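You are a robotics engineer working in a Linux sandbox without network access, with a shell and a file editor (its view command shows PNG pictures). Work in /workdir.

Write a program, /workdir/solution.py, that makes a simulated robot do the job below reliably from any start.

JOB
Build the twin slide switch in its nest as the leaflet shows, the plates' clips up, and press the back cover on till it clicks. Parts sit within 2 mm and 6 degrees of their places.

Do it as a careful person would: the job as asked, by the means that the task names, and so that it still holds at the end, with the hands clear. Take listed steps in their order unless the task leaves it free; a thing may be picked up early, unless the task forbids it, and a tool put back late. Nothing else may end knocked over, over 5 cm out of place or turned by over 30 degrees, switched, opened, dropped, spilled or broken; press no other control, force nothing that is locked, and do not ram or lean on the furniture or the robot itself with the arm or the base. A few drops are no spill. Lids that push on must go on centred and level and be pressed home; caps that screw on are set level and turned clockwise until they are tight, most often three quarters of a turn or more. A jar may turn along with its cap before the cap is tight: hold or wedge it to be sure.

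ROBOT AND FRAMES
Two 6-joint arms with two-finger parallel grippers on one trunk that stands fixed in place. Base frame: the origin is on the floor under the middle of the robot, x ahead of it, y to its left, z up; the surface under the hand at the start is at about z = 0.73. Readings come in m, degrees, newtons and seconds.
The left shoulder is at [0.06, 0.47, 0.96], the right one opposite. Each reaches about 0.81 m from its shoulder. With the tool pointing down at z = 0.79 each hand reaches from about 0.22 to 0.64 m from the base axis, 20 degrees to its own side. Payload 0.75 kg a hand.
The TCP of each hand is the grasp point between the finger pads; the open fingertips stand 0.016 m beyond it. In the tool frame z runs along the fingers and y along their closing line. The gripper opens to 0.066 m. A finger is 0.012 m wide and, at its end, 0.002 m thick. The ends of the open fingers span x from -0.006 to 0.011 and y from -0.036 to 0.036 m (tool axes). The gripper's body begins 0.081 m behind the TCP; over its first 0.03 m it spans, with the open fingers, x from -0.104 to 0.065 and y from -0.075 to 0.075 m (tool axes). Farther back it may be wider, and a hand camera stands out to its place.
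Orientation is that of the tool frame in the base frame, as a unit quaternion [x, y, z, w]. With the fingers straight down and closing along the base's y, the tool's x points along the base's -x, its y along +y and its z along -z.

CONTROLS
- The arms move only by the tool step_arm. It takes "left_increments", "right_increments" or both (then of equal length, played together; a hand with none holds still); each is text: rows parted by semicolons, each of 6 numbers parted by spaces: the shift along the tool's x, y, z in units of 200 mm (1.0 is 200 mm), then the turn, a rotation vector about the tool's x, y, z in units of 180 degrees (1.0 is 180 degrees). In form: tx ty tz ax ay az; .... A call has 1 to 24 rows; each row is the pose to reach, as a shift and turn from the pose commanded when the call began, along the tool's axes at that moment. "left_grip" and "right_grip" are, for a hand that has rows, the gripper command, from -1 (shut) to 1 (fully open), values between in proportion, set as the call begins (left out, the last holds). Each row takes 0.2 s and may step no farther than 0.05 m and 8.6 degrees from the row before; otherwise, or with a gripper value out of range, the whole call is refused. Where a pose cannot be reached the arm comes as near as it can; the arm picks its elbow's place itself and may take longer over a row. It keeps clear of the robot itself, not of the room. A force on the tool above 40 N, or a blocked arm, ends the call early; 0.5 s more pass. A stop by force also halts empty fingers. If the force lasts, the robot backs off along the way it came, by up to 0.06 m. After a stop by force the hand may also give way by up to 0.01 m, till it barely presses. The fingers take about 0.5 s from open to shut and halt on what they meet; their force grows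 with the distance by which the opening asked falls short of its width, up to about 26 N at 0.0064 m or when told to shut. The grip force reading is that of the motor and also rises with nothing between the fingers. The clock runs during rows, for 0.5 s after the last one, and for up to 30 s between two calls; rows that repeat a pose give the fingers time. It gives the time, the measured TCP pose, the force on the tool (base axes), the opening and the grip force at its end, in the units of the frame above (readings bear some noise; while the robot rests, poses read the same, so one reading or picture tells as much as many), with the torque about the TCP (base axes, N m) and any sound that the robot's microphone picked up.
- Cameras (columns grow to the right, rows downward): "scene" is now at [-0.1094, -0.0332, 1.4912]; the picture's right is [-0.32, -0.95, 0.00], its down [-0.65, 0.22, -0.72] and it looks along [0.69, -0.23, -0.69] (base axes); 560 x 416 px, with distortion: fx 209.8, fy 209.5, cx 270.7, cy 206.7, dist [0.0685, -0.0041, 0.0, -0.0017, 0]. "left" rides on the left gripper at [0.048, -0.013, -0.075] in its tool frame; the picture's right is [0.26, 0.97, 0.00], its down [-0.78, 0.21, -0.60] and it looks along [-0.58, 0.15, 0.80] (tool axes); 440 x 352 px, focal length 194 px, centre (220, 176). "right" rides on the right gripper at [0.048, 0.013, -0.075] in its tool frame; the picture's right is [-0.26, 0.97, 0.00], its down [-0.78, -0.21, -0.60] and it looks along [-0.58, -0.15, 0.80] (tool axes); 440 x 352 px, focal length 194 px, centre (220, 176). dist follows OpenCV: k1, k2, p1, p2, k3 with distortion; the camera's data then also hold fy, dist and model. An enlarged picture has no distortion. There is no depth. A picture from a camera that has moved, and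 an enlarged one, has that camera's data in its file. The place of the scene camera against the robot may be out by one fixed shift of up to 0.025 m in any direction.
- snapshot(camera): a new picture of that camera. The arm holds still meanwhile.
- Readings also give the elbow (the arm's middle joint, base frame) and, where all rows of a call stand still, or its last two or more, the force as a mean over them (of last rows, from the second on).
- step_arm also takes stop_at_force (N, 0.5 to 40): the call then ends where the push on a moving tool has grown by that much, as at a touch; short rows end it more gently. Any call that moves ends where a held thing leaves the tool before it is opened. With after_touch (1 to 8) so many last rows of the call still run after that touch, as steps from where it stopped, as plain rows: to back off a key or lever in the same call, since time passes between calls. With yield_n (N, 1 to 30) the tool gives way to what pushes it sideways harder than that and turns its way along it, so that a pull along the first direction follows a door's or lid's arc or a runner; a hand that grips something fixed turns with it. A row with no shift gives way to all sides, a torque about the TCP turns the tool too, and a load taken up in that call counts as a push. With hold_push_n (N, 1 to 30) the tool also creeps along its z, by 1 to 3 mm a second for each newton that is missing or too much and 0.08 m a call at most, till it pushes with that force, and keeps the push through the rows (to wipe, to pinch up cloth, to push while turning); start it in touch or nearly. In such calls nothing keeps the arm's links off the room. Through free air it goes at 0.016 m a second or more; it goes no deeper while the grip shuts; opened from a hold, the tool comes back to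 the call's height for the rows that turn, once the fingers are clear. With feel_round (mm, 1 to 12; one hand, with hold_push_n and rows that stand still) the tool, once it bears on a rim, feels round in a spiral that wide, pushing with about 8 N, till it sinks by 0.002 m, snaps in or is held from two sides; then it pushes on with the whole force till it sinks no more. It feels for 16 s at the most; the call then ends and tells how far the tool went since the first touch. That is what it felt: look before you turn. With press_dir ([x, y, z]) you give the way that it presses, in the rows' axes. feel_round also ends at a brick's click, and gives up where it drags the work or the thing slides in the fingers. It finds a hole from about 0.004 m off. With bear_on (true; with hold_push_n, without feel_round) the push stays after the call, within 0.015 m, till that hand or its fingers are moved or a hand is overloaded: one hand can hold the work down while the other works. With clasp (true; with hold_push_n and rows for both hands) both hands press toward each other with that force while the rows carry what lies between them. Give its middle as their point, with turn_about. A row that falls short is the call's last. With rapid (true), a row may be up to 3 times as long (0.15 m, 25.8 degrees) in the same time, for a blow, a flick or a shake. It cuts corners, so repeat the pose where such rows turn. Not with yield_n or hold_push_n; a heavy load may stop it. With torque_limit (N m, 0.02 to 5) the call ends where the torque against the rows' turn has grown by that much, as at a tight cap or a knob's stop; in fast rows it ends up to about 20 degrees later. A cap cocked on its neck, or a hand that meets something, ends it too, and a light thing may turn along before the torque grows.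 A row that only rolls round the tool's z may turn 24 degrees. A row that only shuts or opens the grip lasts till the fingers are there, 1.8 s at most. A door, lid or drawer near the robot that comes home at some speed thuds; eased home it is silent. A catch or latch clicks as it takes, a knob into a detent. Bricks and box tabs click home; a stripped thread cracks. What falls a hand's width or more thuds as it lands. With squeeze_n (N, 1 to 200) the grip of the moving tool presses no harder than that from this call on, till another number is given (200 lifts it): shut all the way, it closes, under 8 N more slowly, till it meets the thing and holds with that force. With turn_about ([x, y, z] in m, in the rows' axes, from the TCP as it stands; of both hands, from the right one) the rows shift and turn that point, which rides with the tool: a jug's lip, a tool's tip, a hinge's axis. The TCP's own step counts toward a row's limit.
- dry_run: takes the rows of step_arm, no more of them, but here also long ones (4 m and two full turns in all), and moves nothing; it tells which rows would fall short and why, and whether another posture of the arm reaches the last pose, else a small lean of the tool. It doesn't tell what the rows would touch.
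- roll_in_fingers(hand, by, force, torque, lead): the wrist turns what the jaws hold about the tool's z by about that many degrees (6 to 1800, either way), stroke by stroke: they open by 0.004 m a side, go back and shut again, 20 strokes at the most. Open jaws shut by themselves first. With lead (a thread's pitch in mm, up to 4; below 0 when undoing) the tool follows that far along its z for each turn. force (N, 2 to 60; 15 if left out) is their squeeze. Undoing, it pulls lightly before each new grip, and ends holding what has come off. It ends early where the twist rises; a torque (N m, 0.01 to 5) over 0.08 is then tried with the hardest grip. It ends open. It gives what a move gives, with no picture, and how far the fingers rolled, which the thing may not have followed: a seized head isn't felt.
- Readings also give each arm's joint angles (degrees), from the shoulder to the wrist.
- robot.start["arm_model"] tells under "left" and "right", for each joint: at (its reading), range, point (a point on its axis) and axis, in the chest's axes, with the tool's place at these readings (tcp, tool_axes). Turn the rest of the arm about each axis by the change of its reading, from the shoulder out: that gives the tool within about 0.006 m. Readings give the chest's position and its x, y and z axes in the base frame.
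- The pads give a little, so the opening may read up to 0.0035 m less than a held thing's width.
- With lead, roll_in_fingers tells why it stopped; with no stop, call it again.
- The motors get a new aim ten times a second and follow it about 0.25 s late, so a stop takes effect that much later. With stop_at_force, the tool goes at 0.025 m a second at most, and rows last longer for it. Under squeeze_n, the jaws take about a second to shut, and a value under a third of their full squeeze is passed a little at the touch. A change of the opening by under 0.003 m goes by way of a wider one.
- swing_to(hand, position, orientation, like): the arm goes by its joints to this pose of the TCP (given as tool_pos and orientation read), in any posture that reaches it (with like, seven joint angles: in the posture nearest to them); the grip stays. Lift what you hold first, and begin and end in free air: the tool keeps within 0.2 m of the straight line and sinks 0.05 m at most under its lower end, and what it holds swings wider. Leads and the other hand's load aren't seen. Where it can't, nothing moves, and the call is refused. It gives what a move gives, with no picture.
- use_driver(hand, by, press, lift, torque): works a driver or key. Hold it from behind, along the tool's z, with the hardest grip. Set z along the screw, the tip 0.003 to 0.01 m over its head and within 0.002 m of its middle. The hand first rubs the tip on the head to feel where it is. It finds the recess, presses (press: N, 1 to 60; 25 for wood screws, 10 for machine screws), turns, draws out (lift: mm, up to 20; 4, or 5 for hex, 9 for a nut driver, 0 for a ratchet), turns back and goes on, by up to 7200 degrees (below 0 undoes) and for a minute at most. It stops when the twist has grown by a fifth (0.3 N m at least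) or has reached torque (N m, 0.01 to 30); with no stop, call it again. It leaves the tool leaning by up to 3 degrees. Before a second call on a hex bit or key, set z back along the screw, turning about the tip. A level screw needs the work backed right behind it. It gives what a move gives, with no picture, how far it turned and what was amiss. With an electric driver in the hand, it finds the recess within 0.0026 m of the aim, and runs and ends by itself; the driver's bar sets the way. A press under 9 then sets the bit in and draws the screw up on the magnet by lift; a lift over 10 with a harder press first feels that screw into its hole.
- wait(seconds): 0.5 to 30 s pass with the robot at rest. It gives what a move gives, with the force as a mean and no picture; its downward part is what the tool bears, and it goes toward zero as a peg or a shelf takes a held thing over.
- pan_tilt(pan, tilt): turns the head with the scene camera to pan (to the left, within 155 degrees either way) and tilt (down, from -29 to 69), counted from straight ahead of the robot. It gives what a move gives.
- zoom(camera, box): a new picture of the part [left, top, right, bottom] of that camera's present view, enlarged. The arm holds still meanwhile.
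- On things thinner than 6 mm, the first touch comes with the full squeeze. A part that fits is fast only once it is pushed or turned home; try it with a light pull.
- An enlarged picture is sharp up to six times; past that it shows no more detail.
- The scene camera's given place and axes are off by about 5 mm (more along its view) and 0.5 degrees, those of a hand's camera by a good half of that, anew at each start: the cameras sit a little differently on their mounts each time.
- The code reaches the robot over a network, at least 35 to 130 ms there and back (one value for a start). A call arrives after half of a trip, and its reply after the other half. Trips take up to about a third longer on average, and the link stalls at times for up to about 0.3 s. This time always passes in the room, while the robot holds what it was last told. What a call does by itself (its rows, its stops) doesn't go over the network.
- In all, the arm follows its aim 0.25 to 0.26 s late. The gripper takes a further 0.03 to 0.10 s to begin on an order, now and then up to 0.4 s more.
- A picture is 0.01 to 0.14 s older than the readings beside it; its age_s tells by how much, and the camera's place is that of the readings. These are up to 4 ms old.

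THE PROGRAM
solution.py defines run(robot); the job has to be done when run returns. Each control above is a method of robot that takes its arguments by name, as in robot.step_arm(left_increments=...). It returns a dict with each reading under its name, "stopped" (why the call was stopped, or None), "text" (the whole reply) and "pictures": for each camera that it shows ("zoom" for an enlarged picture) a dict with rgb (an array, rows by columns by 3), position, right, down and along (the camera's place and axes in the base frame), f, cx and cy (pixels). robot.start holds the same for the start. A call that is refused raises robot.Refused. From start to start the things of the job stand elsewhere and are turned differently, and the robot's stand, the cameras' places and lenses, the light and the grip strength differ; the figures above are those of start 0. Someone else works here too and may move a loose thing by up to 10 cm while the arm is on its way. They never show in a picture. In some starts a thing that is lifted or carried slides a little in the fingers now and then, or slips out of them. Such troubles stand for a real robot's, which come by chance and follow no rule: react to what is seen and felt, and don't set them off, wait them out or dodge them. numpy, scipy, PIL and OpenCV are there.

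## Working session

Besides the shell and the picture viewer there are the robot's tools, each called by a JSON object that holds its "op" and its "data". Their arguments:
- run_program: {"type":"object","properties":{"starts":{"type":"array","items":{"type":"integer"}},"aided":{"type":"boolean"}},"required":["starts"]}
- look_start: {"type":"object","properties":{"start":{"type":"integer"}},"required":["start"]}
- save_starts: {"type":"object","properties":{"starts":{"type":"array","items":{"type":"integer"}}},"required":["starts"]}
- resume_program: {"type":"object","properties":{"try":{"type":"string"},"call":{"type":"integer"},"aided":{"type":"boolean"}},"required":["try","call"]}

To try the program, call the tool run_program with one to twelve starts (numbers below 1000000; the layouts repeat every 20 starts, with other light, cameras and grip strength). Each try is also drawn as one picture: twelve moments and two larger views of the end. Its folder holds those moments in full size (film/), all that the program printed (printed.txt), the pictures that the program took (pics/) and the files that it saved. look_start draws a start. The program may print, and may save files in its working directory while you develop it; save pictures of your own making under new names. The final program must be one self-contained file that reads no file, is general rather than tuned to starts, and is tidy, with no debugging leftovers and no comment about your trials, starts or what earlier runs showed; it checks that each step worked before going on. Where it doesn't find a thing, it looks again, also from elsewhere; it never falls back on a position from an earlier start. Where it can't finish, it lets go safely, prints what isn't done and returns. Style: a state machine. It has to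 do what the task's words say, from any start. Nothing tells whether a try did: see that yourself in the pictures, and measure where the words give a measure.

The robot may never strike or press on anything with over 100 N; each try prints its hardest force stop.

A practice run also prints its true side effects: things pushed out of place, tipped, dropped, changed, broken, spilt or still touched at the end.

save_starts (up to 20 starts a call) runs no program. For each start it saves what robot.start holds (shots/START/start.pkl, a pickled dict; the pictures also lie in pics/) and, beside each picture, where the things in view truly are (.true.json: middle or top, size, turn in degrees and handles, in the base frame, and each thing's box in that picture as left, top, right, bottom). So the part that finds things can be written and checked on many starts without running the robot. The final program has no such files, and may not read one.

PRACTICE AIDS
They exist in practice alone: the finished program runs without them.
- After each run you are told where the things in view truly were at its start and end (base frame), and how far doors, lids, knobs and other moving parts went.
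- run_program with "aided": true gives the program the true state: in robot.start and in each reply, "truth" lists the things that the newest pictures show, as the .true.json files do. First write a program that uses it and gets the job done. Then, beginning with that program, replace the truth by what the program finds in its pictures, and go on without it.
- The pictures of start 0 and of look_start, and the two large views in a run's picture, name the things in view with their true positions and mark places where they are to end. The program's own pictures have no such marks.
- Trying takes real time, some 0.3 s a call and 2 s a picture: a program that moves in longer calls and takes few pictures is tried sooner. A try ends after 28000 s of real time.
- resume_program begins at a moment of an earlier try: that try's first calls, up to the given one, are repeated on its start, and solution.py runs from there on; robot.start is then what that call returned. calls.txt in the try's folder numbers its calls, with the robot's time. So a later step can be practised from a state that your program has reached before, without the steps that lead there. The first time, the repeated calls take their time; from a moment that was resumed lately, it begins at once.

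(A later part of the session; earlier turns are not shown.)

```bash
cd /workdir && ./build.sh dev && cat src/p1_base.py src/p2_shapes.py src/p3_vision.py
```

```text
  1972  13436 107150 solution.py
"""Builds the twin slide switch in its nest: frame, sliders, plates, terminal blocks, cover.

The scene camera maps the bench. The hand cameras measure every part, its place in the fingers
and its seat by fitting edge models. A state machine (class Job) picks, seats and checks the parts.
"""
from collections import namedtuple
from contextlib import suppress
from itertools import product
from operator import attrgetter

import cv2
import numpy as np
from numpy.linalg import inv as inverse
from scipy.spatial.transform import Rotation

MM = 1e-3
DEG = np.pi / 180
BENCH = 0.73
X, Y, Z = np.eye(3)
UNITS = np.repeat([MM, DEG], 3)


# ---------------------------------------------------------------- poses (4 x 4 matrices)

def shift(x, y=None, z=None):
    T = np.eye(4)
    T[:3, 3] = x if y is None else (x, y, z)
    return T


def above(pose, height):
    return shift(height * Z) @ pose


def turn(vector, about=(0, 0, 0)):
    """The rotation by a rotation vector about a point."""
    T = np.eye(4)
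    T[:3, :3] = cv2.Rodrigues(np.asarray(vector, float))[0]
    T[:3, 3] = about - T[:3, :3] @ about
    return T


def apply(T, points):
    return np.asarray(points, float) @ T[:3, :3].T + T[:3, 3]


def rotvec(T):
    return Rotation.from_matrix(T[:3, :3]).as_rotvec()


def norm(v):
    return np.linalg.norm(v, axis=-1)


def angle(A, B):
    return np.arccos(np.clip((np.sum(A[:3, :3] * B[:3, :3]) - 1) / 2, -1, 1))


def difference(A, B):
    """The shift and the rotation vector that lead from B to A."""
    return np.r_[A[:3, 3] - B[:3, 3], rotvec(A @ inverse(B))]


def blend(A, B, share):
    """The pose that lies the given share of the way from A to B."""
    T = A @ turn(share * rotvec(inverse(A) @ B))
    T[:3, 3] += share * (B[:3, 3] - A[:3, 3])
    return T


def ramp(value, middle, width):
    return np.clip((value - middle) / width + 0.5, 0, 1)


HALF_TURN = turn(np.pi * Z)


def lies_flat(pose):
    return np.abs(pose[2, :3]).max() > 0.99


def facing_away(pose):
    """Of the two poses of a symmetric thing, the one whose y points away from the robot."""
    return max((pose, pose @ HALF_TURN), key=lambda T: T[0, 1])


# ---------------------------------------------------------------- shapes of the things

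class Shape:
    """A union of boxes (x0, x1, y0, y1, z0, z1, edge radius; mm) with points along its edges.
    Its face is the part of it that shows; polished sides only mirror the mat."""

    def __init__(self, boxes, spacing=1.5, face=None):
        boxes, self.face = np.array(boxes, float) * MM, face or self
        self.low, self.high = boxes[:, 0:6:2], boxes[:, 1:6:2]
        self.centre = (self.low.min(0) + self.high.max(0)) / 2
        self.radius = norm(self.high.max(0) - self.centre)
        self.corners = np.array([list(product(*zip(a, b))) for a, b in zip(self.low, self.high)])
        rows = []
        for low, high, radius in zip(self.low, self.high, boxes[:, 6]):
            for k, i, j in product(range(3), (-1, 1), (-1, 1)):
                along, u, v = np.roll(np.eye(3), -k, 0) * [[1], [i], [j]]
                count = int((high - low)[k] / (spacing * MM))
                for t in (np.arange(count) + 0.5) / max(count, 1) if count > 1 else ():
                    point = (low + high) / 2 + (high - low) / 2 * (u + v + along * (2 * t - 1))
                    rows.append(np.r_[point, along, u, v, radius])
        rows = np.array(rows)
        point, u, v = rows[:, 0:3], rows[:, 6:9], rows[:, 9:12]
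        across, beside_u, beside_v = (self.distance(point + 0.06 * MM * d) < 0 for d in (u + v, u - v, v - u))
        convex = ~(across | beside_u | beside_v)
        keep = convex | (across.astype(int) + beside_u + beside_v == 2)
        outward = np.where((across & beside_u)[:, None], -u, u) + np.where((across & beside_v)[:, None], -v, v)
        self.point, self.along, self.u, self.v = point[keep], rows[keep, 3:6], u[keep], v[keep]
        self.outward, self.convex, self.rounding = outward[keep], convex[keep], (rows[:, 12] * convex)[keep]

    def distance(self, points):
        """How far points lie outside the shape; negative inside."""
        gap = np.maximum(self.low - points[:, None], points[:, None] - self.high)
        return (norm(np.maximum(gap, 0)) + np.minimum(gap.max(2), 0)).min(1)

    def hides(self, points, eye, grow=0.0):
        """Which of the points the shape hides from an eye."""
        ray = (eye - points + 1e-12)[:, None]
        a, b = (self.low - grow - points[:, None]) / ray, (self.high + grow - points[:, None]) / ray
        enter, leave = np.minimum(a, b).max(2), np.maximum(a, b).min(2)
        return ((leave > np.maximum(enter, 0)) & (enter < 1)).any(1)

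    def edges(self, eye, every=1):
        """Points of the edges that an eye sees, their directions (the outside lies to the same hand of all)
        and how well they tend to show."""
        k = np.arange(0, len(self.point), every)
        k = k[~self.hides(self.point[k] + 0.05 * MM * self.outward[k], eye)]
        u, v, rounding = self.u[k], self.v[k], self.rounding[k]
        a, b = (np.sum((eye - self.point[k]) * side, 1) for side in (u, v))
        outline = (a * b < 0) & self.convex[k]
        normal = np.where(outline[:, None], u * np.abs(b)[:, None] + v * np.abs(a)[:, None], u + v)
        points = self.point[k] + rounding[:, None] * (normal / norm(normal)[:, None] - u - v)
        sense = np.sign(np.sum(np.cross(self.along[k], eye - points) * self.outward[k], 1) + 1e-12)
        return points, self.along[k] * sense[:, None], np.where(outline, 1.0, np.where(rounding > 0, 0.15, 0.5))


class Fingers(Shape):
    """The two wedge fingers in the tool frame, at a given opening."""
    TIP = np.array([3.1, 0, 16]) * MM
    HALF_WIDTH = 4.9 * MM

    def __init__(self, gap, length=40 * MM):
        def section(side, back):
            x0, x1 = -1.8 * MM - 0.367 * back, 8 * MM + 0.198 * back
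            y0, y1 = side * (gap / 2 + 0.10 * back), side * (gap / 2 + 1.5 * MM + 0.45 * back)
            return np.array([(x, y, self.TIP[2] - back) for x, y in ((x0, y0), (x1, y0), (x1, y1), (x0, y1))])

        self.centre, self.face, self.planes, rows = self.TIP, self, [], []
        self.corners = np.array([np.r_[section(side, 0), section(side, 70 * MM)] for side in (-1, 1)])
        for side in (-1, 1):
            tip, root = section(side, 0), section(side, length)
            normals = side * np.cross(root - tip, np.roll(tip, -1, 0) - tip)
            normals = np.r_[normals / norm(normals)[:, None], [Z]]
            self.planes.append((normals, np.sum(normals * tip[[0, 1, 2, 3, 0]], 1)))
            for k in range(4):
                for end, other, count in ((root[k], normals[k - 1], 24), (tip[(k + 1) % 4], Z, 2 if k % 2 else 8)):
                    way = end - tip[k]
                    rows += [np.r_[tip[k] + way * (n + 0.5) / count, way / norm(way), normals[k], other]
                             for n in range(count)]
        self.point, self.along, self.u, self.v = np.split(np.array(rows), 4, axis=1)
        self.outward, self.rounding = self.u + self.v, np.full(len(rows), 1e-6)
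        self.convex = self.rounding > 0

    def hides(self, points, eye, grow=0.0):
        hidden = np.zeros(len(points), bool)
        for normals, offsets in self.planes:
            slope = (eye - points) @ normals.T + 1e-12
            t = (offsets + grow - points @ normals.T) / slope
            hidden |= np.where(slope > 0, t, 1).min(1) > np.where(slope < 0, t, 0).max(1)
        return hidden


class Marked(Shape):
    """A shape on whose top some rectangles (x0, x1, half width, z; mm) show."""

    def __init__(self, boxes, rectangles):
        super().__init__(boxes, 1.0)
        rows = []
        for x0, x1, y, z in rectangles:
            corners = np.array([(x0, -y, z), (x1, -y, z), (x1, y, z), (x0, y, z)])
            for corner, side in zip(corners, np.roll(corners, -1, 0) - corners):
                along = side / norm(side)
                rows += [np.r_[(corner + t * along) * MM, along] for t in np.arange(1, norm(side) - 0.5)]
        self.marks = np.array(rows)

    def edges(self, eye, every=1):
        points, along, weight = super().edges(eye, every)
        marks = self.marks[::every] if eye[2] > 0.3 * norm(eye) else self.marks[:0]
        return np.r_[points, marks[:, :3]], np.r_[along, marks[:, 3:]], np.r_[weight, np.full(len(marks), 0.7)]


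def slab(x, y, z0, z1, radius=0.0, at=(0, 0)):
    return [(at[0] - x, at[0] + x, at[1] - y, at[1] + y, z0, z1, radius)]


def holed(x, y, z0, z1, hole_x, hole_y, hole_at):
    """A slab with rectangular holes in a row along y."""
    limits = [-y] + [c + side * hole_y for c in hole_at for side in (-1, 1)] + [y]
    return ([(-x, -hole_x, -y, y, z0, z1, 0), (hole_x, x, -y, y, z0, z1, 0)]
            + [(-hole_x, hole_x, a, b, z0, z1, 0) for a, b in zip(limits[::2], limits[1::2])])


def frame_boxes():
    boxes = holed(29.3, 31.7, 0, 3.65, 9, 5.35, (-18.05, 18.05))
    for side in (-1, 1):
        boxes += slab(1.4, 29.3, 3.65, 20.6, 0.8, (25.6 * side, 0))
        for y in (-28.1, -7.95, 7.95, 28.1):
            boxes += slab(5.95, 1.2, 3.65, 20.6, 0.8, (18.25 * side, y))
    return boxes


NEST_TOP = Shape(holed(50.05, 42.2, 18.7, 18.8, 30.3, 32.45, (0,)), 2.0)
NEST = Shape(slab(50.05, 42.2, 0, 3.3) + holed(50.05, 42.2, 3.3, 15.8, 15.3, 26.15, (0,))
             + holed(50.05, 42.2, 15.8, 18.8, 30.3, 32.45, (0,)), 2.0, NEST_TOP)
RACK = Shape(slab(32, 54.3, 0, 6) + slab(16.9, 4.3, 6, 14, 0, (0, -24)) + slab(16.9, 4.3, 6, 14, 0, (0, 24)), 2.0)
HOLDER = Shape(holed(32.4, 55.8, 0, 16.85, 6, 6, (-24, 24)), 2.0)
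FRAME = Shape(frame_boxes(), 2.0)
SLIDER = Shape(slab(4.9, 4.7, 0, 14, 0.6) + slab(21, 8.4, 14, 21.3, 0.5)
               + slab(1, 8.4, 21.3, 24.3, 0.8, (-20, 0)) + slab(1, 8.4, 21.3, 24.3, 0.8, (20, 0)))
PLATE = Marked(slab(18.6, 8.45, 0, 4.8, 0.8), [(-1.7, 17.4, 7, 4.8), (-1.05, 13.6, 4.7, 3.8)])
TERMINAL = Shape(slab(23.4, 8.4, 0, 8.4, 0.2) + sum((slab(2.35, 0.65, 8.4, 18, 0.2, (x, 0)) for x in (-12, 0, 12)), []))
COVER = Shape(holed(29.3, 31.7, 22.5, 25, 16.6, 2.8, (-18.1, 18.1)) + holed(29.3, 31.7, 0, 22.5, 27.3, 29.6, (0,)), 2.0)


# ---------------------------------------------------------------- seeing

# A pose, how well the picture bears it out, the share of its edges in view, and the pose's covariance.
Sighting = namedtuple('Sighting', 'pose quality seen doubt', defaults=(0.0, 0.0, np.eye(6)))
QUALITY = attrgetter('quality')


class Picture:
    """An undistorted picture and the pose of its camera."""

    def __init__(self, data):
        self.rgb = np.asarray(data['rgb'])[..., :3].astype(np.float32)
        self.size = np.array(self.rgb.shape[1::-1])
        self.focal, self.middle = data['f'], np.array([data['cx'], data['cy']]) - 0.5
        self.pose = shift(data['position'])
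        axes = np.array([data['right'], data['down'], data['along']]).T
        self.pose[:3, :3] = Rotation.from_matrix(axes).as_matrix()
        self.smooth = cv2.GaussianBlur(self.rgb, (0, 0), 0.8)
        self.maps = None

    @property
    def eye(self):
        return self.pose[:3, 3]

    def pixels(self, points):
        local = apply(inverse(self.pose), points)
        return self.middle + self.focal * local[..., :2] / np.maximum(local[..., 2:], 0.005)

    def scale(self, point):
        """The size of a pixel at a point."""
        return (point - self.eye) @ self.pose[:3, 2] / self.focal

    def rays(self, pixels):
        flat = (pixels - self.middle) / self.focal
        return np.concatenate([flat, np.ones_like(flat[..., :1])], -1) @ self.pose[:3, :3].T

    def ground(self, pixels, height):
        rays = self.rays(pixels)
        return self.eye + rays * (height - self.eye[2]) / rays[..., 2:]

    def slide(self, pose, point, rise):
        """The pose, moved along the line of sight to a point till it has risen by that much."""
        return shift((self.eye - point) * rise / (self.eye - point)[2]) @ pose

    def shows(self, pixels, border=3):
        return np.all((pixels > border) & (pixels < self.size - 1 - border), -1)

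    def silhouette(self, things, grow=0):
        """A mask of the (shape, pose) pairs, grown by some pixels."""
        mask = np.zeros(self.rgb.shape[:2], np.uint8)
        for shape, pose in things:
            for corners in self.pixels(apply(pose, shape.corners)):
                hull = cv2.convexHull(np.round(corners * 8).astype(np.int32))
                cv2.fillConvexPoly(mask, hull, 1, shift=3)
        return cv2.dilate(mask, np.ones((2 * int(grow) + 1,) * 2, np.uint8)) > 0

    def colour(self, name):
        """How much each pixel has the named colour."""
        if self.maps is None:
            self.maps = {key: value.astype(np.float32) for key, value in colour_maps(self.smooth).items()}
        return self.maps[name]


def colour_maps(rgb):
    """How much each pixel has each colour, judged against the green mat around it."""
    logs = np.log(rgb + 8)
    light, a, b = logs.mean(2), logs[..., 0] - logs[..., 1], logs[..., 2] - logs[..., 1]
    tone, greenish = np.dstack([light, a, b]), (np.abs(a + b + 0.34) < 0.12) & (a < 0.05) & (b < -0.03)
    usual = np.median(tone[greenish], 0) if greenish.mean() > 0.02 else np.array([4.8, -0.17, -0.16])
    weight = (norm((tone - usual) * [0.12, 1, 1]) < 0.08).astype(np.float32)[..., None]
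    sums = cv2.resize(np.dstack([tone * weight, weight]), None, fx=1 / 8, fy=1 / 8, interpolation=cv2.INTER_AREA)
    sums = cv2.resize(cv2.GaussianBlur(sums, (0, 0), 5), rgb.shape[1::-1])
    light, a, b = np.moveaxis(tone - (sums[..., :3] + 0.02 * usual) / (sums[..., 3:] + 0.02), 2, 0)
    strength, hue = np.hypot(a - 0.16, b - 0.14), np.arctan2(b - 0.14, a - 0.16) / DEG
    greyness = 0.78 * a + 0.62 * b
    dull = ramp(-strength, -0.22, 0.1)
    warm = ramp(strength, 0.2, 0.12) * ramp(hue, -85, 20) * ramp(-hue, -30, 20)
    return {'green': ramp(-greyness, 0.13, 0.1),
            'red': warm * ramp(hue, -19, 10),
            'brown': warm * ramp(-hue, 17, 10),
            'dark': np.maximum(dull * ramp(greyness, 0.09, 0.08) * ramp(-light, 0, 0.4), ramp(-light, 1.1, 0.4)),
            'pale': dull * ramp(greyness, 0.075, 0.07) * ramp(light, -0.6, 0.4),
            'mat': ramp(-np.hypot(a, b), -0.11, 0.08) * ramp(light, -1.1, 0.3)}


def zoom(robot, camera, pose, points):
    """An enlarged picture of the points, by a camera that has about this pose."""
    view = robot.start['pictures'][camera]
    size = np.array(np.shape(view['rgb'])[1::-1])
    local = apply(inverse(pose), np.reshape(points, (-1, 3)))
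    flat = local[:, :2] / np.maximum(local[:, 2:], 0.02)
    pixels = np.clip(view['f'] * flat + (view['cx'], view['cy']), 0, size)
    half = np.clip(np.max(np.ptp(pixels, axis=0) / size), 1 / 6, 1) * size / 2
    middle = np.clip((pixels.min(0) + pixels.max(0)) / 2, half, size - half)
    box = np.round(np.r_[middle - half, middle + half]).astype(int).tolist()
    return Picture(robot.zoom(camera=camera, box=box)['pictures']['zoom'])
< truncated lines 327-334 >
...ls = pixels.astype(np.float32)
    return cv2.remap(image, pixels[..., 0], pixels[..., 1], cv2.INTER_LINEAR, borderMode=cv2.BORDER_REPLICATE)


def edges_in_view(picture, shape, pose, others):
    """The shape's edge points that the picture shows, and their share of those that it could show."""
    points, along, weight = shape.face.edges(apply(inverse(pose), picture.eye))
    world = apply(pose, points)
    keep = picture.shows(picture.pixels(world))
    for other, other_pose in others:
        back = inverse(other_pose)
        grow = 0.6 * MM if isinstance(other, Fingers) else 0.3 * MM
        keep &= ~other.hides(apply(back, world), apply(back, picture.eye), grow)
    return points[keep], along[keep], weight[keep], weight[keep].sum() / max(weight.sum(), 1e-9)


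def edge_normals(picture, pose, points, along):
    pixels = picture.pixels(apply(pose, points))
    tangent = picture.pixels(apply(pose, points + 0.1 * MM * along)) - pixels
    return pixels, tangent[:, ::-1] * [-1, 1] / (norm(tangent)[:, None] + 1e-12)


def nearest_edges(picture, pixels, normals, reach, colour, outline):
    """For each pixel, the distance along its normal to a picture edge and that edge's contrast.
    The normals point outward, and on the outline an edge where the thing's colour ends is preferred."""
    steps = np.arange(-np.ceil(reach) - 1, np.ceil(reach) + 1.5, 0.5)
    lines = pixels[:, None] + normals[:, None] * steps[:, None]
    tangent = (normals[:, ::-1] * [1, -1])[:, None]
    profile = sum(sample(picture.smooth, lines + side * tangent) for side in (-2, 0, 2)) / 3
    slope = norm(profile[:, 2:] - profile[:, :-2]) / np.sqrt(profile[:, 1:-1].mean(2) / 100 + 0.1)
    peaks = (slope[:, 1:-1] >= slope[:, 2:]) & (slope[:, 1:-1] > slope[:, :-2])
    inner, outer = (sample(picture.colour(colour), lines[:, 2:-2] + side * normals[:, None]) for side in (-2, 2))
    liking = np.exp(1.5 * outline[:, None] * (inner - outer) - (steps[2:-2] / reach) ** 2)
    best = np.argmax(np.sqrt(slope[:, 1:-1]) * peaks * liking, 1)
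    row = np.arange(len(pixels))
    a, b, c = (slope[row, best + k] for k in range(3))
    return steps[best + 2] + np.clip(0.25 * (a - c) / np.minimum(a - 2 * b + c, -1e-6), -1, 1), b * peaks[row, best]


def fit(picture, shape, colour, pose, spread, others=(), reach=2.5, prior=None, axes=np.eye(3)):
    """Draws a pose onto the picture's edges within reach (mm). The spread says how far the pose
    may lie from the prior: along the axes in mm, then about them in degrees."""
    prior = pose if prior is None else prior
    stiffness = 1 / (np.array(spread) * UNITS) ** 2
    scale = picture.scale(apply(pose, shape.centre))
    wide, tight = max(reach * MM / scale, 2.5), max(0.5 * MM / scale, 1.5)
    for span in np.maximum(np.geomspace(wide, 0.7 * tight, 8), tight):
        points, along, weight, seen = edges_in_view(picture, shape, pose, others)
        if len(points) < 12:
            return Sighting(pose)
        pixels, normals = edge_normals(picture, pose, points, along)
        miss, contrast = nearest_edges(picture, pixels, normals, span, colour, weight == 1)
        centre, world = apply(pose, shape.centre), apply(pose, points)
        push = np.c_[normals * picture.focal, -np.sum(normals * (pixels - picture.middle), 1)]
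        push = push @ picture.pose[:3, :3].T / (picture.scale(world) * picture.focal)[:, None]
        rates = np.c_[push @ axes, np.cross(world - centre, push) @ axes]
        astray = np.r_[(centre - apply(prior, shape.centre)) @ axes, rotvec(pose @ inverse(prior)) @ axes]
        trust = 0.25 * weight * np.minimum(contrast / 12, 1) / (1 + (0.35 * MM / scale) ** 2)
        step = np.zeros(6)
        for width in (0.7, 0.4, 0.3):
            w = trust / (1 + ((miss - rates @ step) / (width * span)) ** 2) ** 2
            evidence = rates.T @ (rates * w[:, None])
            step = np.linalg.solve(evidence + np.diag(stiffness), rates.T @ (w * miss) - stiffness * astray)
        pose = shift(axes @ step[:3]) @ turn(axes @ step[3:], centre) @ pose
    found = ramp(contrast, 4, 4) * np.exp(-((miss - rates @ step) / (0.7 * tight)) ** 2)
    return Sighting(pose, np.sum(weight * found) / weight.sum(), seen, inverse(evidence + np.eye(6)))


def near_and_far(picture, shape, colour, poses, spread, others, axes=np.eye(3), wide=(4, 4, 4, 10, 10, 10)):
    """Fits a thing close to one of the poses that it should have, and within the wide spread of the first."""
    pose, centre = poses[0], apply(poses[0], shape.centre)
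    near = max((fit(picture, shape, colour, start, spread, others, 2.0, axes=axes) for start in poses), key=QUALITY)
    starts = [near.pose, shift(wide[2] * MM * axes[:, 2]) @ pose]
    starts += [turn(side * wide[3 + k] * DEG * axes[:, k], centre) @ pose for k in (0, 1) for side in (-1.2, 1.2)]
    far = max((fit(picture, shape, colour, start, wide, others, 3.5, pose, axes) for start in starts), key=QUALITY)
    return near, far


def outdoes(picture, shape, far, near, others, least):
    """Whether one sighting matches clearly better than another, and their edges lie at least so many mm apart."""
    points, along, weight, _ = edges_in_view(picture, shape, near.pose, others)
    pixels, normals = edge_normals(picture, near.pose, points, along)
    apart = np.sum((picture.pixels(apply(far.pose, points)) - pixels) * normals, 1) * picture.scale(near.pose[:3, 3])
    apart = np.sqrt(np.sum(weight * apart ** 2) / max(weight.sum(), 1))
    dbg('    near %.2f far %.2f apart %.2f' % (near.quality, far.quality, apart / MM), np.r_[apply(far.pose, shape.centre) - apply(near.pose, shape.centre), rotvec(far.pose @ inverse(near.pose))] / UNITS)  #DBG
    return far.quality > near.quality + 0.12 and apart > least * MM


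def measure(picture, shape, colour, poses, spread, others, least=0.65):
    """Finds a thing in one of the poses that it should have, unless the picture clearly shows it in another."""
    near, far = near_and_far(picture, shape, colour, poses, spread, others)
    return far if outdoes(picture, shape, far, near, others, least) else near


def measure_held(picture, shape, colour, pose, slack, others, axes):
    """Finds a thing between the pads of a tool with these axes. The better a free fit matches, the more of its shift
    is believed; its turn only if that shows clearly. Blur makes small things seem a little nearer than they are."""
    near, far = near_and_far(picture, shape, colour, [pose], slack * np.array([1.5, 0.5, 1, 1.5, 2, 1.2]), others, axes,
                             (4, 0.7, 4, 2, 10, 2))
    sight = apply(far.pose, shape.centre) - picture.eye
    slide = picture.eye + sight - apply(near.pose, shape.centre)
    back = sight / norm(sight) * 0.8 * MM * (shape.radius < 30 * MM)
    if outdoes(picture, shape, far, near._replace(pose=shift(slide) @ near.pose), others, 0.6):
        return far._replace(pose=shift(back) @ far.pose)
    return near._replace(pose=shift(ramp(far.quality - near.quality, 0.1, 0.3) * (slide + back)) @ near.pose)


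def colour_match(picture, shape, pose, colour, others):
    """How much more of the colour lies inside the shape's outline than just outside it, on its worst sides."""
    centre = apply(pose, shape.centre)
    band = max(2.5 * MM / picture.scale(centre), 2)
    inside, outside = picture.silhouette([(shape.face, pose)]), ~picture.silhouette([(shape, pose)])
    depth, distance = (cv2.distanceTransform(mask.astype(np.uint8), cv2.DIST_L2, 3) for mask in (inside, outside))
    v, u = np.nonzero((depth + distance > 1) & (depth + distance <= 1 + band))
    keep = np.ones(len(u), bool)
    for other, other_pose in others if len(u) else ():
        if norm(apply(other_pose, other.centre) - centre) < 0.15:
            back = inverse(other_pose)
            near = picture.eye + picture.rays(np.c_[u, v]) * picture.scale(centre) * picture.focal
            keep &= ~other.hides(apply(back, near), apply(back, picture.eye), 0.6 * MM)
    u, v = u[keep], v[keep]
    column, row = picture.pixels(centre)
    sector = (np.arctan2(v - row, u - column) // (np.pi / 4)) % 8
    amount, within = picture.colour(colour)[v, u], inside[v, u]
    contrasts = np.sort([amount[(sector == k) & within].mean() - amount[(sector == k) & ~within].mean()
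                         for k in range(8) if min(np.sum((sector == k) & within), np.sum((sector == k) & ~within)) > 5])
    return (contrasts.mean() + contrasts[:2].mean()) / 2 if len(contrasts) > 2 else 0.0


def isolation(picture, shape, pose, others):
    """The share of bare mat and known things around the shape; it is small for a piece of something larger."""
    band = max(2 * MM / picture.scale(apply(pose, shape.centre)), 2)
    ring = picture.silhouette([(shape, pose)], 2.5 * band) & ~picture.silhouette([(shape, pose)], band)
    return np.r_[np.maximum(picture.colour('mat'), picture.silhouette(others, band))[ring], 1].mean()


def wrong_face(picture, shape, pose):
    """Whether the picture shows a clip or pins where a flat part's blank underside should be, or the reverse."""
    eye = apply(inverse(pose), picture.eye)
    spots = np.dstack([*np.mgrid[-0.75:0.75:57j, -0.6:0.6:21j], np.full((57, 21), eye[2] > 0)]) * shape.high[0]
    shade = np.log(sample(picture.smooth, picture.pixels(apply(pose, spots))).mean(2) + 8)
    patterned = np.std(shade - cv2.GaussianBlur(shade, (0, 0), 4)) > 0.05
    return patterned != (eye[2] > 0) and abs(eye[2]) > 0.4 * norm(eye)


def lone_lip(picture, plate, colour):
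    """The only end (-1, 1) of a plate at which a lip of its slider shows; 0 if the plate lies between both."""
    spots = np.dstack([*np.mgrid[-23:23.1:0.25, -6:7], np.full((185, 13), 2.3)]) * MM
    red, green, _ = np.log(sample(picture.smooth, picture.pixels(apply(plate, spots))).mean(1) + 8).T
    tint = red - green if colour == 'red' else green - red
    ends = np.array([tint[:24].max(), tint[-24:].max()]) - np.median(tint)
    dbg('    lips', ends)  #DBG
    return np.sign(ends[1] - ends[0]) if ends.min() < 0.25 * ends.max() else 0


def match_templates(picture, shape, colour, poses, radius, others):
    """Slides each pose across the picture by up to the radius; gives (score, pose) for its best place."""
    centre = apply(poses[0], shape.centre)
    cell = max(0.9 * MM, picture.scale(centre))
    shrink, span = picture.scale(centre) / cell, int(radius / cell) + 1
    half = span + int(1.6 * shape.radius / cell) + 12
    origin = picture.pixels(centre) * shrink - half
    grid = (np.dstack(np.mgrid[:2 * half + 1, :2 * half + 1][::-1]) + origin) / shrink
    overhead = [(other, pose) for other, pose in others
                if isinstance(other, Fingers) or apply(pose, other.centre)[2] > centre[2] + 25 * MM]
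    blocked = picture.silhouette(overhead, 2 / shrink)
    free = picture.shows(grid, 1) & (sample(blocked.astype(np.float32), grid) < 0.5)
    patch = sample(cv2.GaussianBlur(picture.rgb, (0, 0), 0.7 / shrink), grid)
    dx, dy = (cv2.Sobel(np.sqrt(patch + 10), cv2.CV_32F, *order) / 8 for order in ((1, 0), (0, 1)))
    size = np.sqrt(np.sum(dx * dx + dy * dy, 2)) + 1e-6
    maps = []
    for heading in np.arange(12) * np.pi / 12:
        agree = (norm(dx * np.cos(heading) + dy * np.sin(heading)) / size) ** 8 * np.minimum(size / 0.4, 1)
        agree = cv2.dilate(np.where(free, agree, 0.3).astype(np.float32), np.ones((3, 3), np.uint8))
        maps.append(cv2.GaussianBlur(agree, (0, 0), 0.9))
    maps.append(np.where(free, sample(picture.colour(colour), grid), 0.35).astype(np.float32))
    windows = np.lib.stride_tricks.sliding_window_view(np.array(maps), (2 * span + 1,) * 2, (1, 2))
    probes = np.mgrid[-1:1:19j, -1:1:19j].reshape(2, -1).T * (shape.radius + 3 * MM) / picture.scale(centre)
    results = []
    for pose in poses:
        middle, back = apply(pose, shape.centre), inverse(pose)
        eye = apply(back, picture.eye)
        points, along, weight = shape.face.edges(eye, 1 + len(shape.face.point) // 170)
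        pixels, normals = edge_normals(picture, pose, points, along)
        layer = np.round(np.arctan2(normals[:, 1], normals[:, 0]) / np.pi * 12).astype(int) % 12
        spots = picture.pixels(middle) + probes
        far = apply(back, picture.eye + 3 * picture.rays(spots))
        inside = shape.hides(far, eye)
        ring = shape.hides(far, eye, 3.5 * MM) & ~inside
        pixels = np.r_[pixels, spots[inside], spots[ring]]
        layer = np.r_[layer, np.full(inside.sum() + ring.sum(), 12)]
        weight = np.r_[weight / weight.sum(), inside[inside] * 0.6 / inside.sum(), ring[ring] * -0.6 / ring.sum()]
        u, v = np.clip(np.round(pixels * shrink - origin).astype(int) - span, 0, 2 * (half - span)).T
        score = np.tensordot(weight.astype(np.float32), windows[layer, v, u], 1)
        best = np.array(np.unravel_index(score.argmax(), score.shape))[::-1] - span
        moved = picture.ground(picture.pixels(middle) + best / shrink, middle[2])
        results.append((score.max(), shift(moved - middle) @ pose))
    return results


def search(picture, shape, colour, poses, radius, spread, others=(), tries=5):
    """The best sighting of a shape that lies within the radius of one of the poses."""
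    results = sorted(match_templates(picture, shape, colour, poses, radius, others), key=lambda r: -r[0])
    best, tried = Sighting(poses[0]), []
    for score, pose in results:
        if len(tried) == tries or score < 0.7 * results[0][0]:
            break
        if any(angle(pose, old) < 12 * DEG and norm(pose[:3, 3] - old[:3, 3]) < 5 * MM for old in tried):
            continue
        tried.append(pose)
        found = fit(picture, shape, colour, pose, spread, others, 3.5)
        quality = 0.6 * found.quality + 0.4 * colour_match(picture, shape, found.pose, colour, others)
        best = max(best, found._replace(quality=quality * min(1, 0.3 + found.seen)), key=QUALITY)
    return best._replace(quality=best.quality * min(1, isolation(picture, shape, best.pose, others) / 0.85))


def seek(picture, shape, colour, pose, radius, spread, others):
    """Finds a large thing that lies near the camera, and whose looks therefore change with its place.
    The search begins at poses all over the spread and, unless that settles it, again where it has led."""
    def around(start, sideways):
        steps = list(product((-1, 0, 1), repeat=4)) * np.array([sideways, sideways, spread[2] * MM, spread[5] * DEG])
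        poses = [shift(step[:3]) @ start @ turn(step[3] * Z) for step in sorted(np.unique(steps, axis=0), key=norm)]
        return search(picture, shape, colour, poses, max(radius - sideways, radius / 2), 2.5 * spread, others)

    best = around(pose, spread[:2].max() * MM)
    if best.quality < 0.8:
        spot = picture.ground(picture.pixels(best.pose[:3, 3]), pose[2, 3])
        best = max(best, around(shift(spot - pose[:3, 3]) @ pose, 0), key=QUALITY)
        best = max(best, around(best.pose, 0), key=QUALITY)
    return best
```

```bash
cd /workdir && cat src/p6_job.py | head -330
```

```text
# ---------------------------------------------------------------- the job

class Job:
    """The state machine. Each state is a method that returns the next state, or None at the end."""
    HOVER = 55 * MM
    PATIENCE = 60
    GOOD = 0.45
    # Where the tries at a seat aim, relative to its middle (mm).
    AIMS = ((0, 0), (0, 0), (0, 0.9), (0, -0.9), (1, 0), (-1, 0))

    def __init__(self, robot):
        self.robot, self.bench = robot, Bench(robot)
        self.arms = [Arm(robot, side) for side in ('left', 'right')]
        self.steps, self.effort, self.looks, self.tries, self.faults = list(STEPS), 0, 0, 0, 0
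        self.arm = self.part = self.route = self.pick = self.grasp = self.goal = None
        self.oriented, self.on_lip, self.slider_offset = False, False, 0.0
        self.touch = self.aside = None

    def run(self, state):
        while state:
            self.effort += 1
            if self.effort > self.PATIENCE + 10 * (self.grasp is not None):
                state = self.give_up
            enter(self, state)  #DBG
            try:
                state = state()
            except (Trouble, self.robot.Refused, np.linalg.LinAlgError) as trouble:
                print(trouble)
                dbg('TROUBLE', trouble)  #DBG
                state = None if state in (self.give_up, self.finish) else self.recover

    # states: getting to know the bench

    def prepare(self):
        for arm in self.arms:
            arm.relax()
            if not arm.calibrate():
                self.park(arm)
                arm.calibrate()
        return self.survey

    def survey(self):
        """Maps the bench with the arms out of the way."""
        self.use(None)
        self.bench.survey(self.wanted)
        dbg('  found', *['%s%s' % (t.kind.name[:3], np.round(t.centre / MM).astype(int)) for t in self.bench.things])  #DBG
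        return self.orient if self.bench.fixtures and not self.oriented else self.scout

    def orient(self):
        """Lets each hand look at two fixtures, so that its arm learns its biases, and at what lies on them."""
        self.oriented = True
        bench, space, views = self.bench, Space(self.bench), pointing(np.array([-15, 0, 85]) * MM)
        for arm in self.arms:
            costs = np.array([space.cost(arm, shift(thing.centre) @ views, Arm.OPEN) for thing in bench.fixtures])
            costs[1:] += 3
            for k in [k for k in np.argsort(costs.min(1))[:2] if np.isfinite(costs[k].min())]:
                self.use(arm)
                arm.glide(space.path(arm, shift(bench.fixtures[k].centre) @ views[costs[k].argmin()]))
                picture = arm.look(self.surroundings(bench.fixtures[k]))
                if self.sight(picture, bench.fixtures[k]):
                    bench.review(self.wanted, picture, arm.fingers())
        return self.scout

    def scout(self):
        """Searches the bench with the hands' cameras, patch by patch, while something is missing from the map.
        If what is needed next doesn't turn up, everything is looked at again with less strict eyes."""
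        bench, views = self.bench, pointing(np.array([-60, 0, 130]) * MM)
        middle = bench.nest.centre if bench.fixtures else (0.5, 0, BENCH)
        for patch in sorted(bench.PATCHES, key=lambda patch: norm(np.subtract(patch, middle))):
            if bench.complete(self.wanted):
                break
            space, poses = Space(bench), shift(patch) @ views
            costs = np.array([space.cost(arm, poses, Arm.OPEN) + (arm is not self.arm) for arm in self.arms])
            side, k = np.unravel_index(costs.argmin(), costs.shape)
            if np.isfinite(costs[side, k]):
                arm = self.use(self.arms[side])
                arm.glide(space.path(arm, poses[k]), **arm.grip(Arm.OPEN))
                self.look_around(patch)
        if bench.fixtures and any(thing.kind is self.steps[0].kind for thing in bench.loose):
            return self.choose if self.oriented else self.orient
        print(f'the {self.steps[0].kind.name if bench.fixtures else "nest"} is nowhere to be seen')
        bench.standard -= 0.1
        return self.survey if bench.standard > 0.3 else self.give_up

    # states: taking a part

    def choose(self):
        """Decides on the next part: one that lies astray in the nest, else the one that the leaflet asks for."""
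        bench, step = self.bench, self.steps[0]
        parts = bench.strays or [thing for thing in bench.loose if thing.kind is step.kind]
        if not parts:
            return self.survey
        self.slider_offset = self.along(bench.seated[-2].pose) if step.kind is A_PLATE else 0.0
        bench.fallen |= {part.kind for part in parts if part.pose[2, 2] < 0}
        seats = self.seats(step.release)
        routes = [Route(bench, self.arms, part, seats if part.kind is step.kind else []) for part in parts]
        picks = [min(route.best_pick(part.pose), route.best_pick(above(part.pose, 20 * MM), doubt=50), key=COST)
                 for route, part in zip(routes, parts)]
        self.pick, self.route, self.part = min(zip(picks, routes, parts), key=lambda option: option[0].cost)
        dbg('  part', self.part.kind.name, 'pick', show_pick(self.pick))  #DBG
        if np.isinf(self.pick.cost):
            self.forget_part()
            raise Trouble(f'no hand can get at the {self.part.kind.name}')
        self.looks = 0
        return self.approach

    def approach(self):
        """Takes a hand over the part and finds the part with that hand's camera."""
        arm = self.use(self.pick.arm)
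        arm.glide(Space(self.bench).path(arm, above(self.pick.pose, self.HOVER)), **arm.grip(Arm.OPEN))
        if not self.locate():
            return self.look_again
        self.looks += 1
        self.pick = self.route.best_pick(self.part.pose, arm, self.looks ** 2)
        dbg('  pick', show_pick(self.pick))  #DBG
        if np.isinf(self.pick.cost):
            return self.choose
        return self.grip if self.pick.arm is arm and angle(self.pick.pose, arm.pose) < 25 * DEG else self.approach

    def look_again(self):
        """Strikes a part that isn't there off the map, and looks for it from higher up."""
        self.forget_part()
        self.arm.rise(40 * MM)
        self.look_around(self.part.centre)
        return self.choose if self.bench.complete(self.wanted) else self.survey

    def grip(self):
        """Comes close, measures the part once more and shuts the fingers on it."""
        arm, part, pick, kind = self.arm, self.part, self.pick, self.part.kind
        planned, spread = inverse(part.pose) @ pick.pose, (3, 3, 0.8, 0.6, 0.6, 3)
        arm.line(above(pick.pose, 20 * MM), **arm.grip(pick.opening))
        picture = arm.look(cube(part.centre, 0.7 * kind.shape.radius + 6 * MM))
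        near = search(picture, kind.shape, kind.colour, [part.pose], 6 * MM, spread, self.around(part))
        found = measure(picture, kind.shape, kind.colour, [near.pose], spread, self.around(part))
        if self.bench.misfit(kind.shape, found.pose) > self.bench.misfit(kind.shape, near.pose) + 3 * MM:
            found = near
        dbg('  low look q %.2f' % found.quality, difference(found.pose, part.pose) / UNITS)  #DBG
        if found.quality < self.GOOD:
            arm.rise(self.HOVER - 20 * MM)
            return self.approach if self.looks < 4 else self.look_again
        part.pose = found.pose
        # In a channel, the fingers keep clear of the frame's ribs by staying nearer to its middle.
        target = shift(self.base[:3, 0] * -0.5 * self.along(part.pose) * self.in_channel) @ part.pose @ planned
        # The hand keeps close to the lean for which there is known to be room.
        lean = rotvec(inverse(pick.pose) @ target)[1]
        target = target @ turn((np.clip(lean, -3 * DEG, 3 * DEG) - lean) * Y, Fingers.TIP)
        arm.lower_to(target)
        arm.relax()
        if arm.pose[2, 3] > target[2, 3] + (2.8 + 0.3 * len(part.mishaps)) * MM:
            dbg('  HIGH', difference(arm.pose, target) / UNITS)  #DBG
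            part.mishaps.append(arm.pose)
            arm.rise(self.HOVER)
            return self.approach
        # The jaws will centre the part and turn it square to them; most of any other miss stays.
        nominal, pinch = inverse(pick.grasp), shift(apply(pick.grasp, Fingers.TIP))
        part.pose = turn(pick.twist * DEG * Z, part.centre) @ part.pose
        miss = difference(inverse(arm.pose) @ part.pose @ pinch, nominal @ pinch) * (1, 0, 1, 0.7, 1, 0.2)
        self.grasp = inverse(shift(miss[:3]) @ turn(miss[3:], Fingers.TIP) @ nominal)
        arm.jaws(0)
        dbg('  gap', arm.gap / MM, 'of', pick.width / MM)  #DBG
        if not self.holds():
            raise Trouble(f'the fingers missed the {kind.name}')
        return self.lift

    def lift(self):
        arm, part = self.arm, self.part
        self.bench.loose.remove(part)
        self.tries = 0
        if self.in_channel:
            return self.centre if self.on_lip else self.engage
        arm.rise(self.HOVER)
        self.measure_grasp(arm.look(apply(self.held, part.kind.shape.corners * 1.3)), 1.0)
        return self.carry

    def carry(self):
        """Takes the part to over its seat, or to a free spot if it can't be seated as it is held."""
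        arm, bench = self.arm, self.bench
        may_seat = self.pick.final and self.tries < len(self.AIMS) and self.effort < self.PATIENCE
        self.goal, to_seat = self.route.destination(arm, self.grasp, self.pick.width, may_seat)
        top = max(apply(thing.pose, thing.kind.shape.corners)[..., 2].max() for thing in [bench.nest] + bench.seated)
        height = top + 22 * MM - self.goal[2, 3] if to_seat else 30 * MM
        arm.glide(Space(bench).path(arm, above(self.goal @ self.grasp, height)))
        return self.align if to_seat else self.set_down

    def set_down(self):
        """Stands the part on the bench, to be taken again in another way."""
        arm, part = self.arm, self.part
        self.measure_grasp(arm.look(apply(self.held, part.kind.shape.corners * 1.3)), 0.7)
        arm.lower_to(above(self.goal @ self.grasp, 3 * MM))
        ground = part.kind.bottom(self.goal)
        arm.touch_down(part.kind.bottom(self.held) - ground)
        dbg('  FELT bench at %.1f' % ((part.kind.bottom(self.held) - ground) / MM))  #DBG
        part.pose = part.kind.grounded(part.kind.levelled(self.held), ground)
        arm.relax()
        self.let_go(12 * MM)
        self.bench.loose.append(part)
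        return self.choose

    # states: seating a part

    def align(self):
        """Brings the part to just over its seat, with the nest and the part in one picture."""
        arm, step = self.arm, self.steps[0]
        self.tries += 1
        self.sight_nest()
        if not self.route.destination(arm, self.grasp, self.pick.width, True)[1]:
            return self.carry
        arm.line(self.seat(step.entry + 22) @ self.grasp)
        arm.lower_to(self.seat(step.entry + 4) @ self.grasp, learn=0.6)
        self.sight_nest()
        return self.insert

    def insert(self):
        """Lowers the part, feels for the way in if it lands on a rim, and lets go only if it has gone deep enough."""
        arm, step = self.arm, self.steps[0]
        for each in self.arms:
            each.heard_click = False
        aside = shift(np.r_[self.AIMS[(self.tries - 1) % len(self.AIMS)], 0] * MM)
        arm.lower_to(self.seat(step.entry - 0.5) @ aside @ self.grasp)
        self.sink()
        for radius in (1.4, 2, 2.5, 3, 3.4)[:step.rubs]:
            level = self.standing
            if not self.margin - 0.5 < level < step.entry - step.release + 3:
                break
            arm.circle(self.seat(step.release + level) @ aside @ self.grasp, radius * MM)
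            dbg('  FELT round', difference(inverse(self.seat(step.release)) @ self.held, np.eye(4)) / UNITS)  #DBG
            if self.standing < level - 1.2:
                self.sink()
        if self.standing > self.margin:
            arm.rise((step.entry - step.release - self.standing + 22) * MM)
            return self.align if self.tries < len(self.AIMS) else self.carry
        return self.engage if step.kind is A_PLATE else self.release

    def engage(self):
        """Sweeps a plate widely along its channel, so that it drops between the lips of its slider and takes
        that along. As this may shift the frame, the frame is measured anew."""
        step, self.slider_offset, lead = self.steps[0], 0.0, 0.0
        for attempt in range(3):
            seat = self.seat(step.release + min(self.standing, 1))
            self.arm.sweep(seat @ self.grasp, seat[:3, 0], lead, 7.5 * MM, 1.5 + attempt)
            dbg('  CENTRE wide %.1f at %.1f' % (self.along(self.held) / MM, self.standing))  #DBG
            if abs(self.along(self.held)) < 1.3 * MM and self.standing < 2:
                break
            lead -= 0.6 * self.along(self.held)
        self.sight_nest()
        return self.align if self.standing > self.margin else self.centre

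    def centre(self):
        """Brings a plate to where its slider should be, in gentle strokes."""
        arm, seat = self.arm, self.seat(self.steps[0].release + self.standing)
        arm.nudge(seat @ self.grasp, seat[:3, 0], lambda: self.along(self.held) - self.slider_offset, 3.2 * MM, 0.6)
        return self.release

    def release(self):
        self.part.pose = self.seat(self.steps[0].height)
        if self.part.kind is not A_PLATE:
            self.arm.relax()
        self.let_go(5 * MM)
        return self.inspect

    def inspect(self):
        """Checks by a picture that the part sits in its place. If not, it counts as loose again."""
        step, part, kind = self.steps[0], self.part, self.part.kind
        picture = self.sight_nest()
        poses = [self.seat(step.height) @ shift(along * MM * X) for along in (0, -2.2, 2.2)]
        spread = (2, 2, 0.5, 0.5, 0.5, 3)
        found = measure(picture, kind.shape, kind.colour, poses, spread, self.around(part), step.notice)
        dbg('  SEATED', kind.name, 'q %.2f' % found.quality, difference(inverse(self.seat(step.height)) @ found.pose, np.eye(4)) / UNITS)  #DBG
        part.pose = self.turned_right(picture, found).pose
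        if kind is A_PLATE and found.quality >= 0.4:
            self.note_slider(picture)
        right = found.quality >= 0.4 and not self.on_lip and self.sits(part.pose, step.play + 0.2 * self.faults)
        # A cover can only have come down that far around the frame; its click will be the proof.
        if not right and kind is not THE_COVER:
            print(f'the {kind.name} does not sit right yet')
            self.faults += 1
            self.bench.loose.append(part)
            return self.choose
        if kind is THE_FRAME:
            part.pose = facing_away(part.pose)
        self.bench.seated.append(part)
        self.steps.pop(0)
        self.effort = self.tries = self.faults = 0
        return self.choose if self.steps else self.reach

    # states: closing the switch

    def reach(self):
        """Takes the better placed hand over the middle of the cover."""
        space, cover = Space(self.bench), self.bench.seated[-1]
        poses = shift(apply(cover.pose, 25.5 * MM * Z)) @ pointing(Fingers.TIP)
        costs = np.array([space.cost(arm, above(poses, 10 * MM), 0) + 3 * (1 + poses[:, 2, 2])
                          + np.maximum(arm.joints(poses)[0][:, 1] / DEG - 56, 0)
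                          + ([angle(pose, arm.pose) for pose in poses] if arm is self.arm else 3) for arm in self.arms])
        side, k = np.unravel_index(costs.argmin(), costs.shape)
        self.touch = inverse(cover.pose) @ poses[k]
        self.use(self.arms[side]).glide(space.path(self.arm, above(poses[k], 40 * MM)))
        return self.check_cover

    def check_cover(self):
        """Measures how far the switch lies from the middle of its pocket. It must be there and have clicked."""
        picture, cover, nest = self.sight_nest(), self.bench.seated[-1], self.bench.nest
        middle = above(nest.pose, (STEPS[-1].height - 0.5) * MM)
        found = fit(picture, COVER, 'pale', middle, (1, 1, 1, 0.05, 0.05, 0.8), self.around(cover), 1.5)
        aside = np.clip(apply(inverse(nest.pose), found.pose[:3, 3]), -POCKET_PLAY, POCKET_PLAY) * (found.quality > 0.4)
        dbg('  COVER q %.2f' % found.quality, (found.pose - middle)[:3, 3] / MM)  #DBG
        self.aside = nest.pose[:3, :3] @ aside
        if self.clicked and self.tries > (0 if norm(self.aside) < 0.6 * MM else 2):
            return self.finish
        return self.press if self.tries < 4 else self.give_up

    def press(self):
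        """Sets the shut fingers on the cover, slides the switch to the middle of its pocket,
        and pushes ever harder till the cover has clicked."""
        arm, touch = self.arm, self.bench.seated[-1].pose @ self.touch
        self.tries += 1
        arm.line(above(touch, 25 * MM), **arm.grip(0))
        arm.lower_to(above(touch, 2.5 * MM))
        arm.press(arm.joints(touch)[0], 3)
        dbg('  PRESS landed', difference(arm.pose, touch) / UNITS)  #DBG
        if norm(self.aside) > 0.3 * MM:
            goal, way = apply(arm.pose, Fingers.TIP) - self.aside, self.aside / norm(self.aside)
            arm.nudge(arm.pose, way, lambda: (apply(arm.pose, Fingers.TIP) - goal) @ way, 4 * MM, 2.5)
        q = arm.q
        for force in range(4, 25, 4):
            was_home = self.clicked
            arm.press(q, force)
            dbg('  PRESS', force, difference(arm.pose, arm.true(q)) / UNITS, _LOG['calls'][-1][2][arm.side + '_mean force'])  #DBG
```

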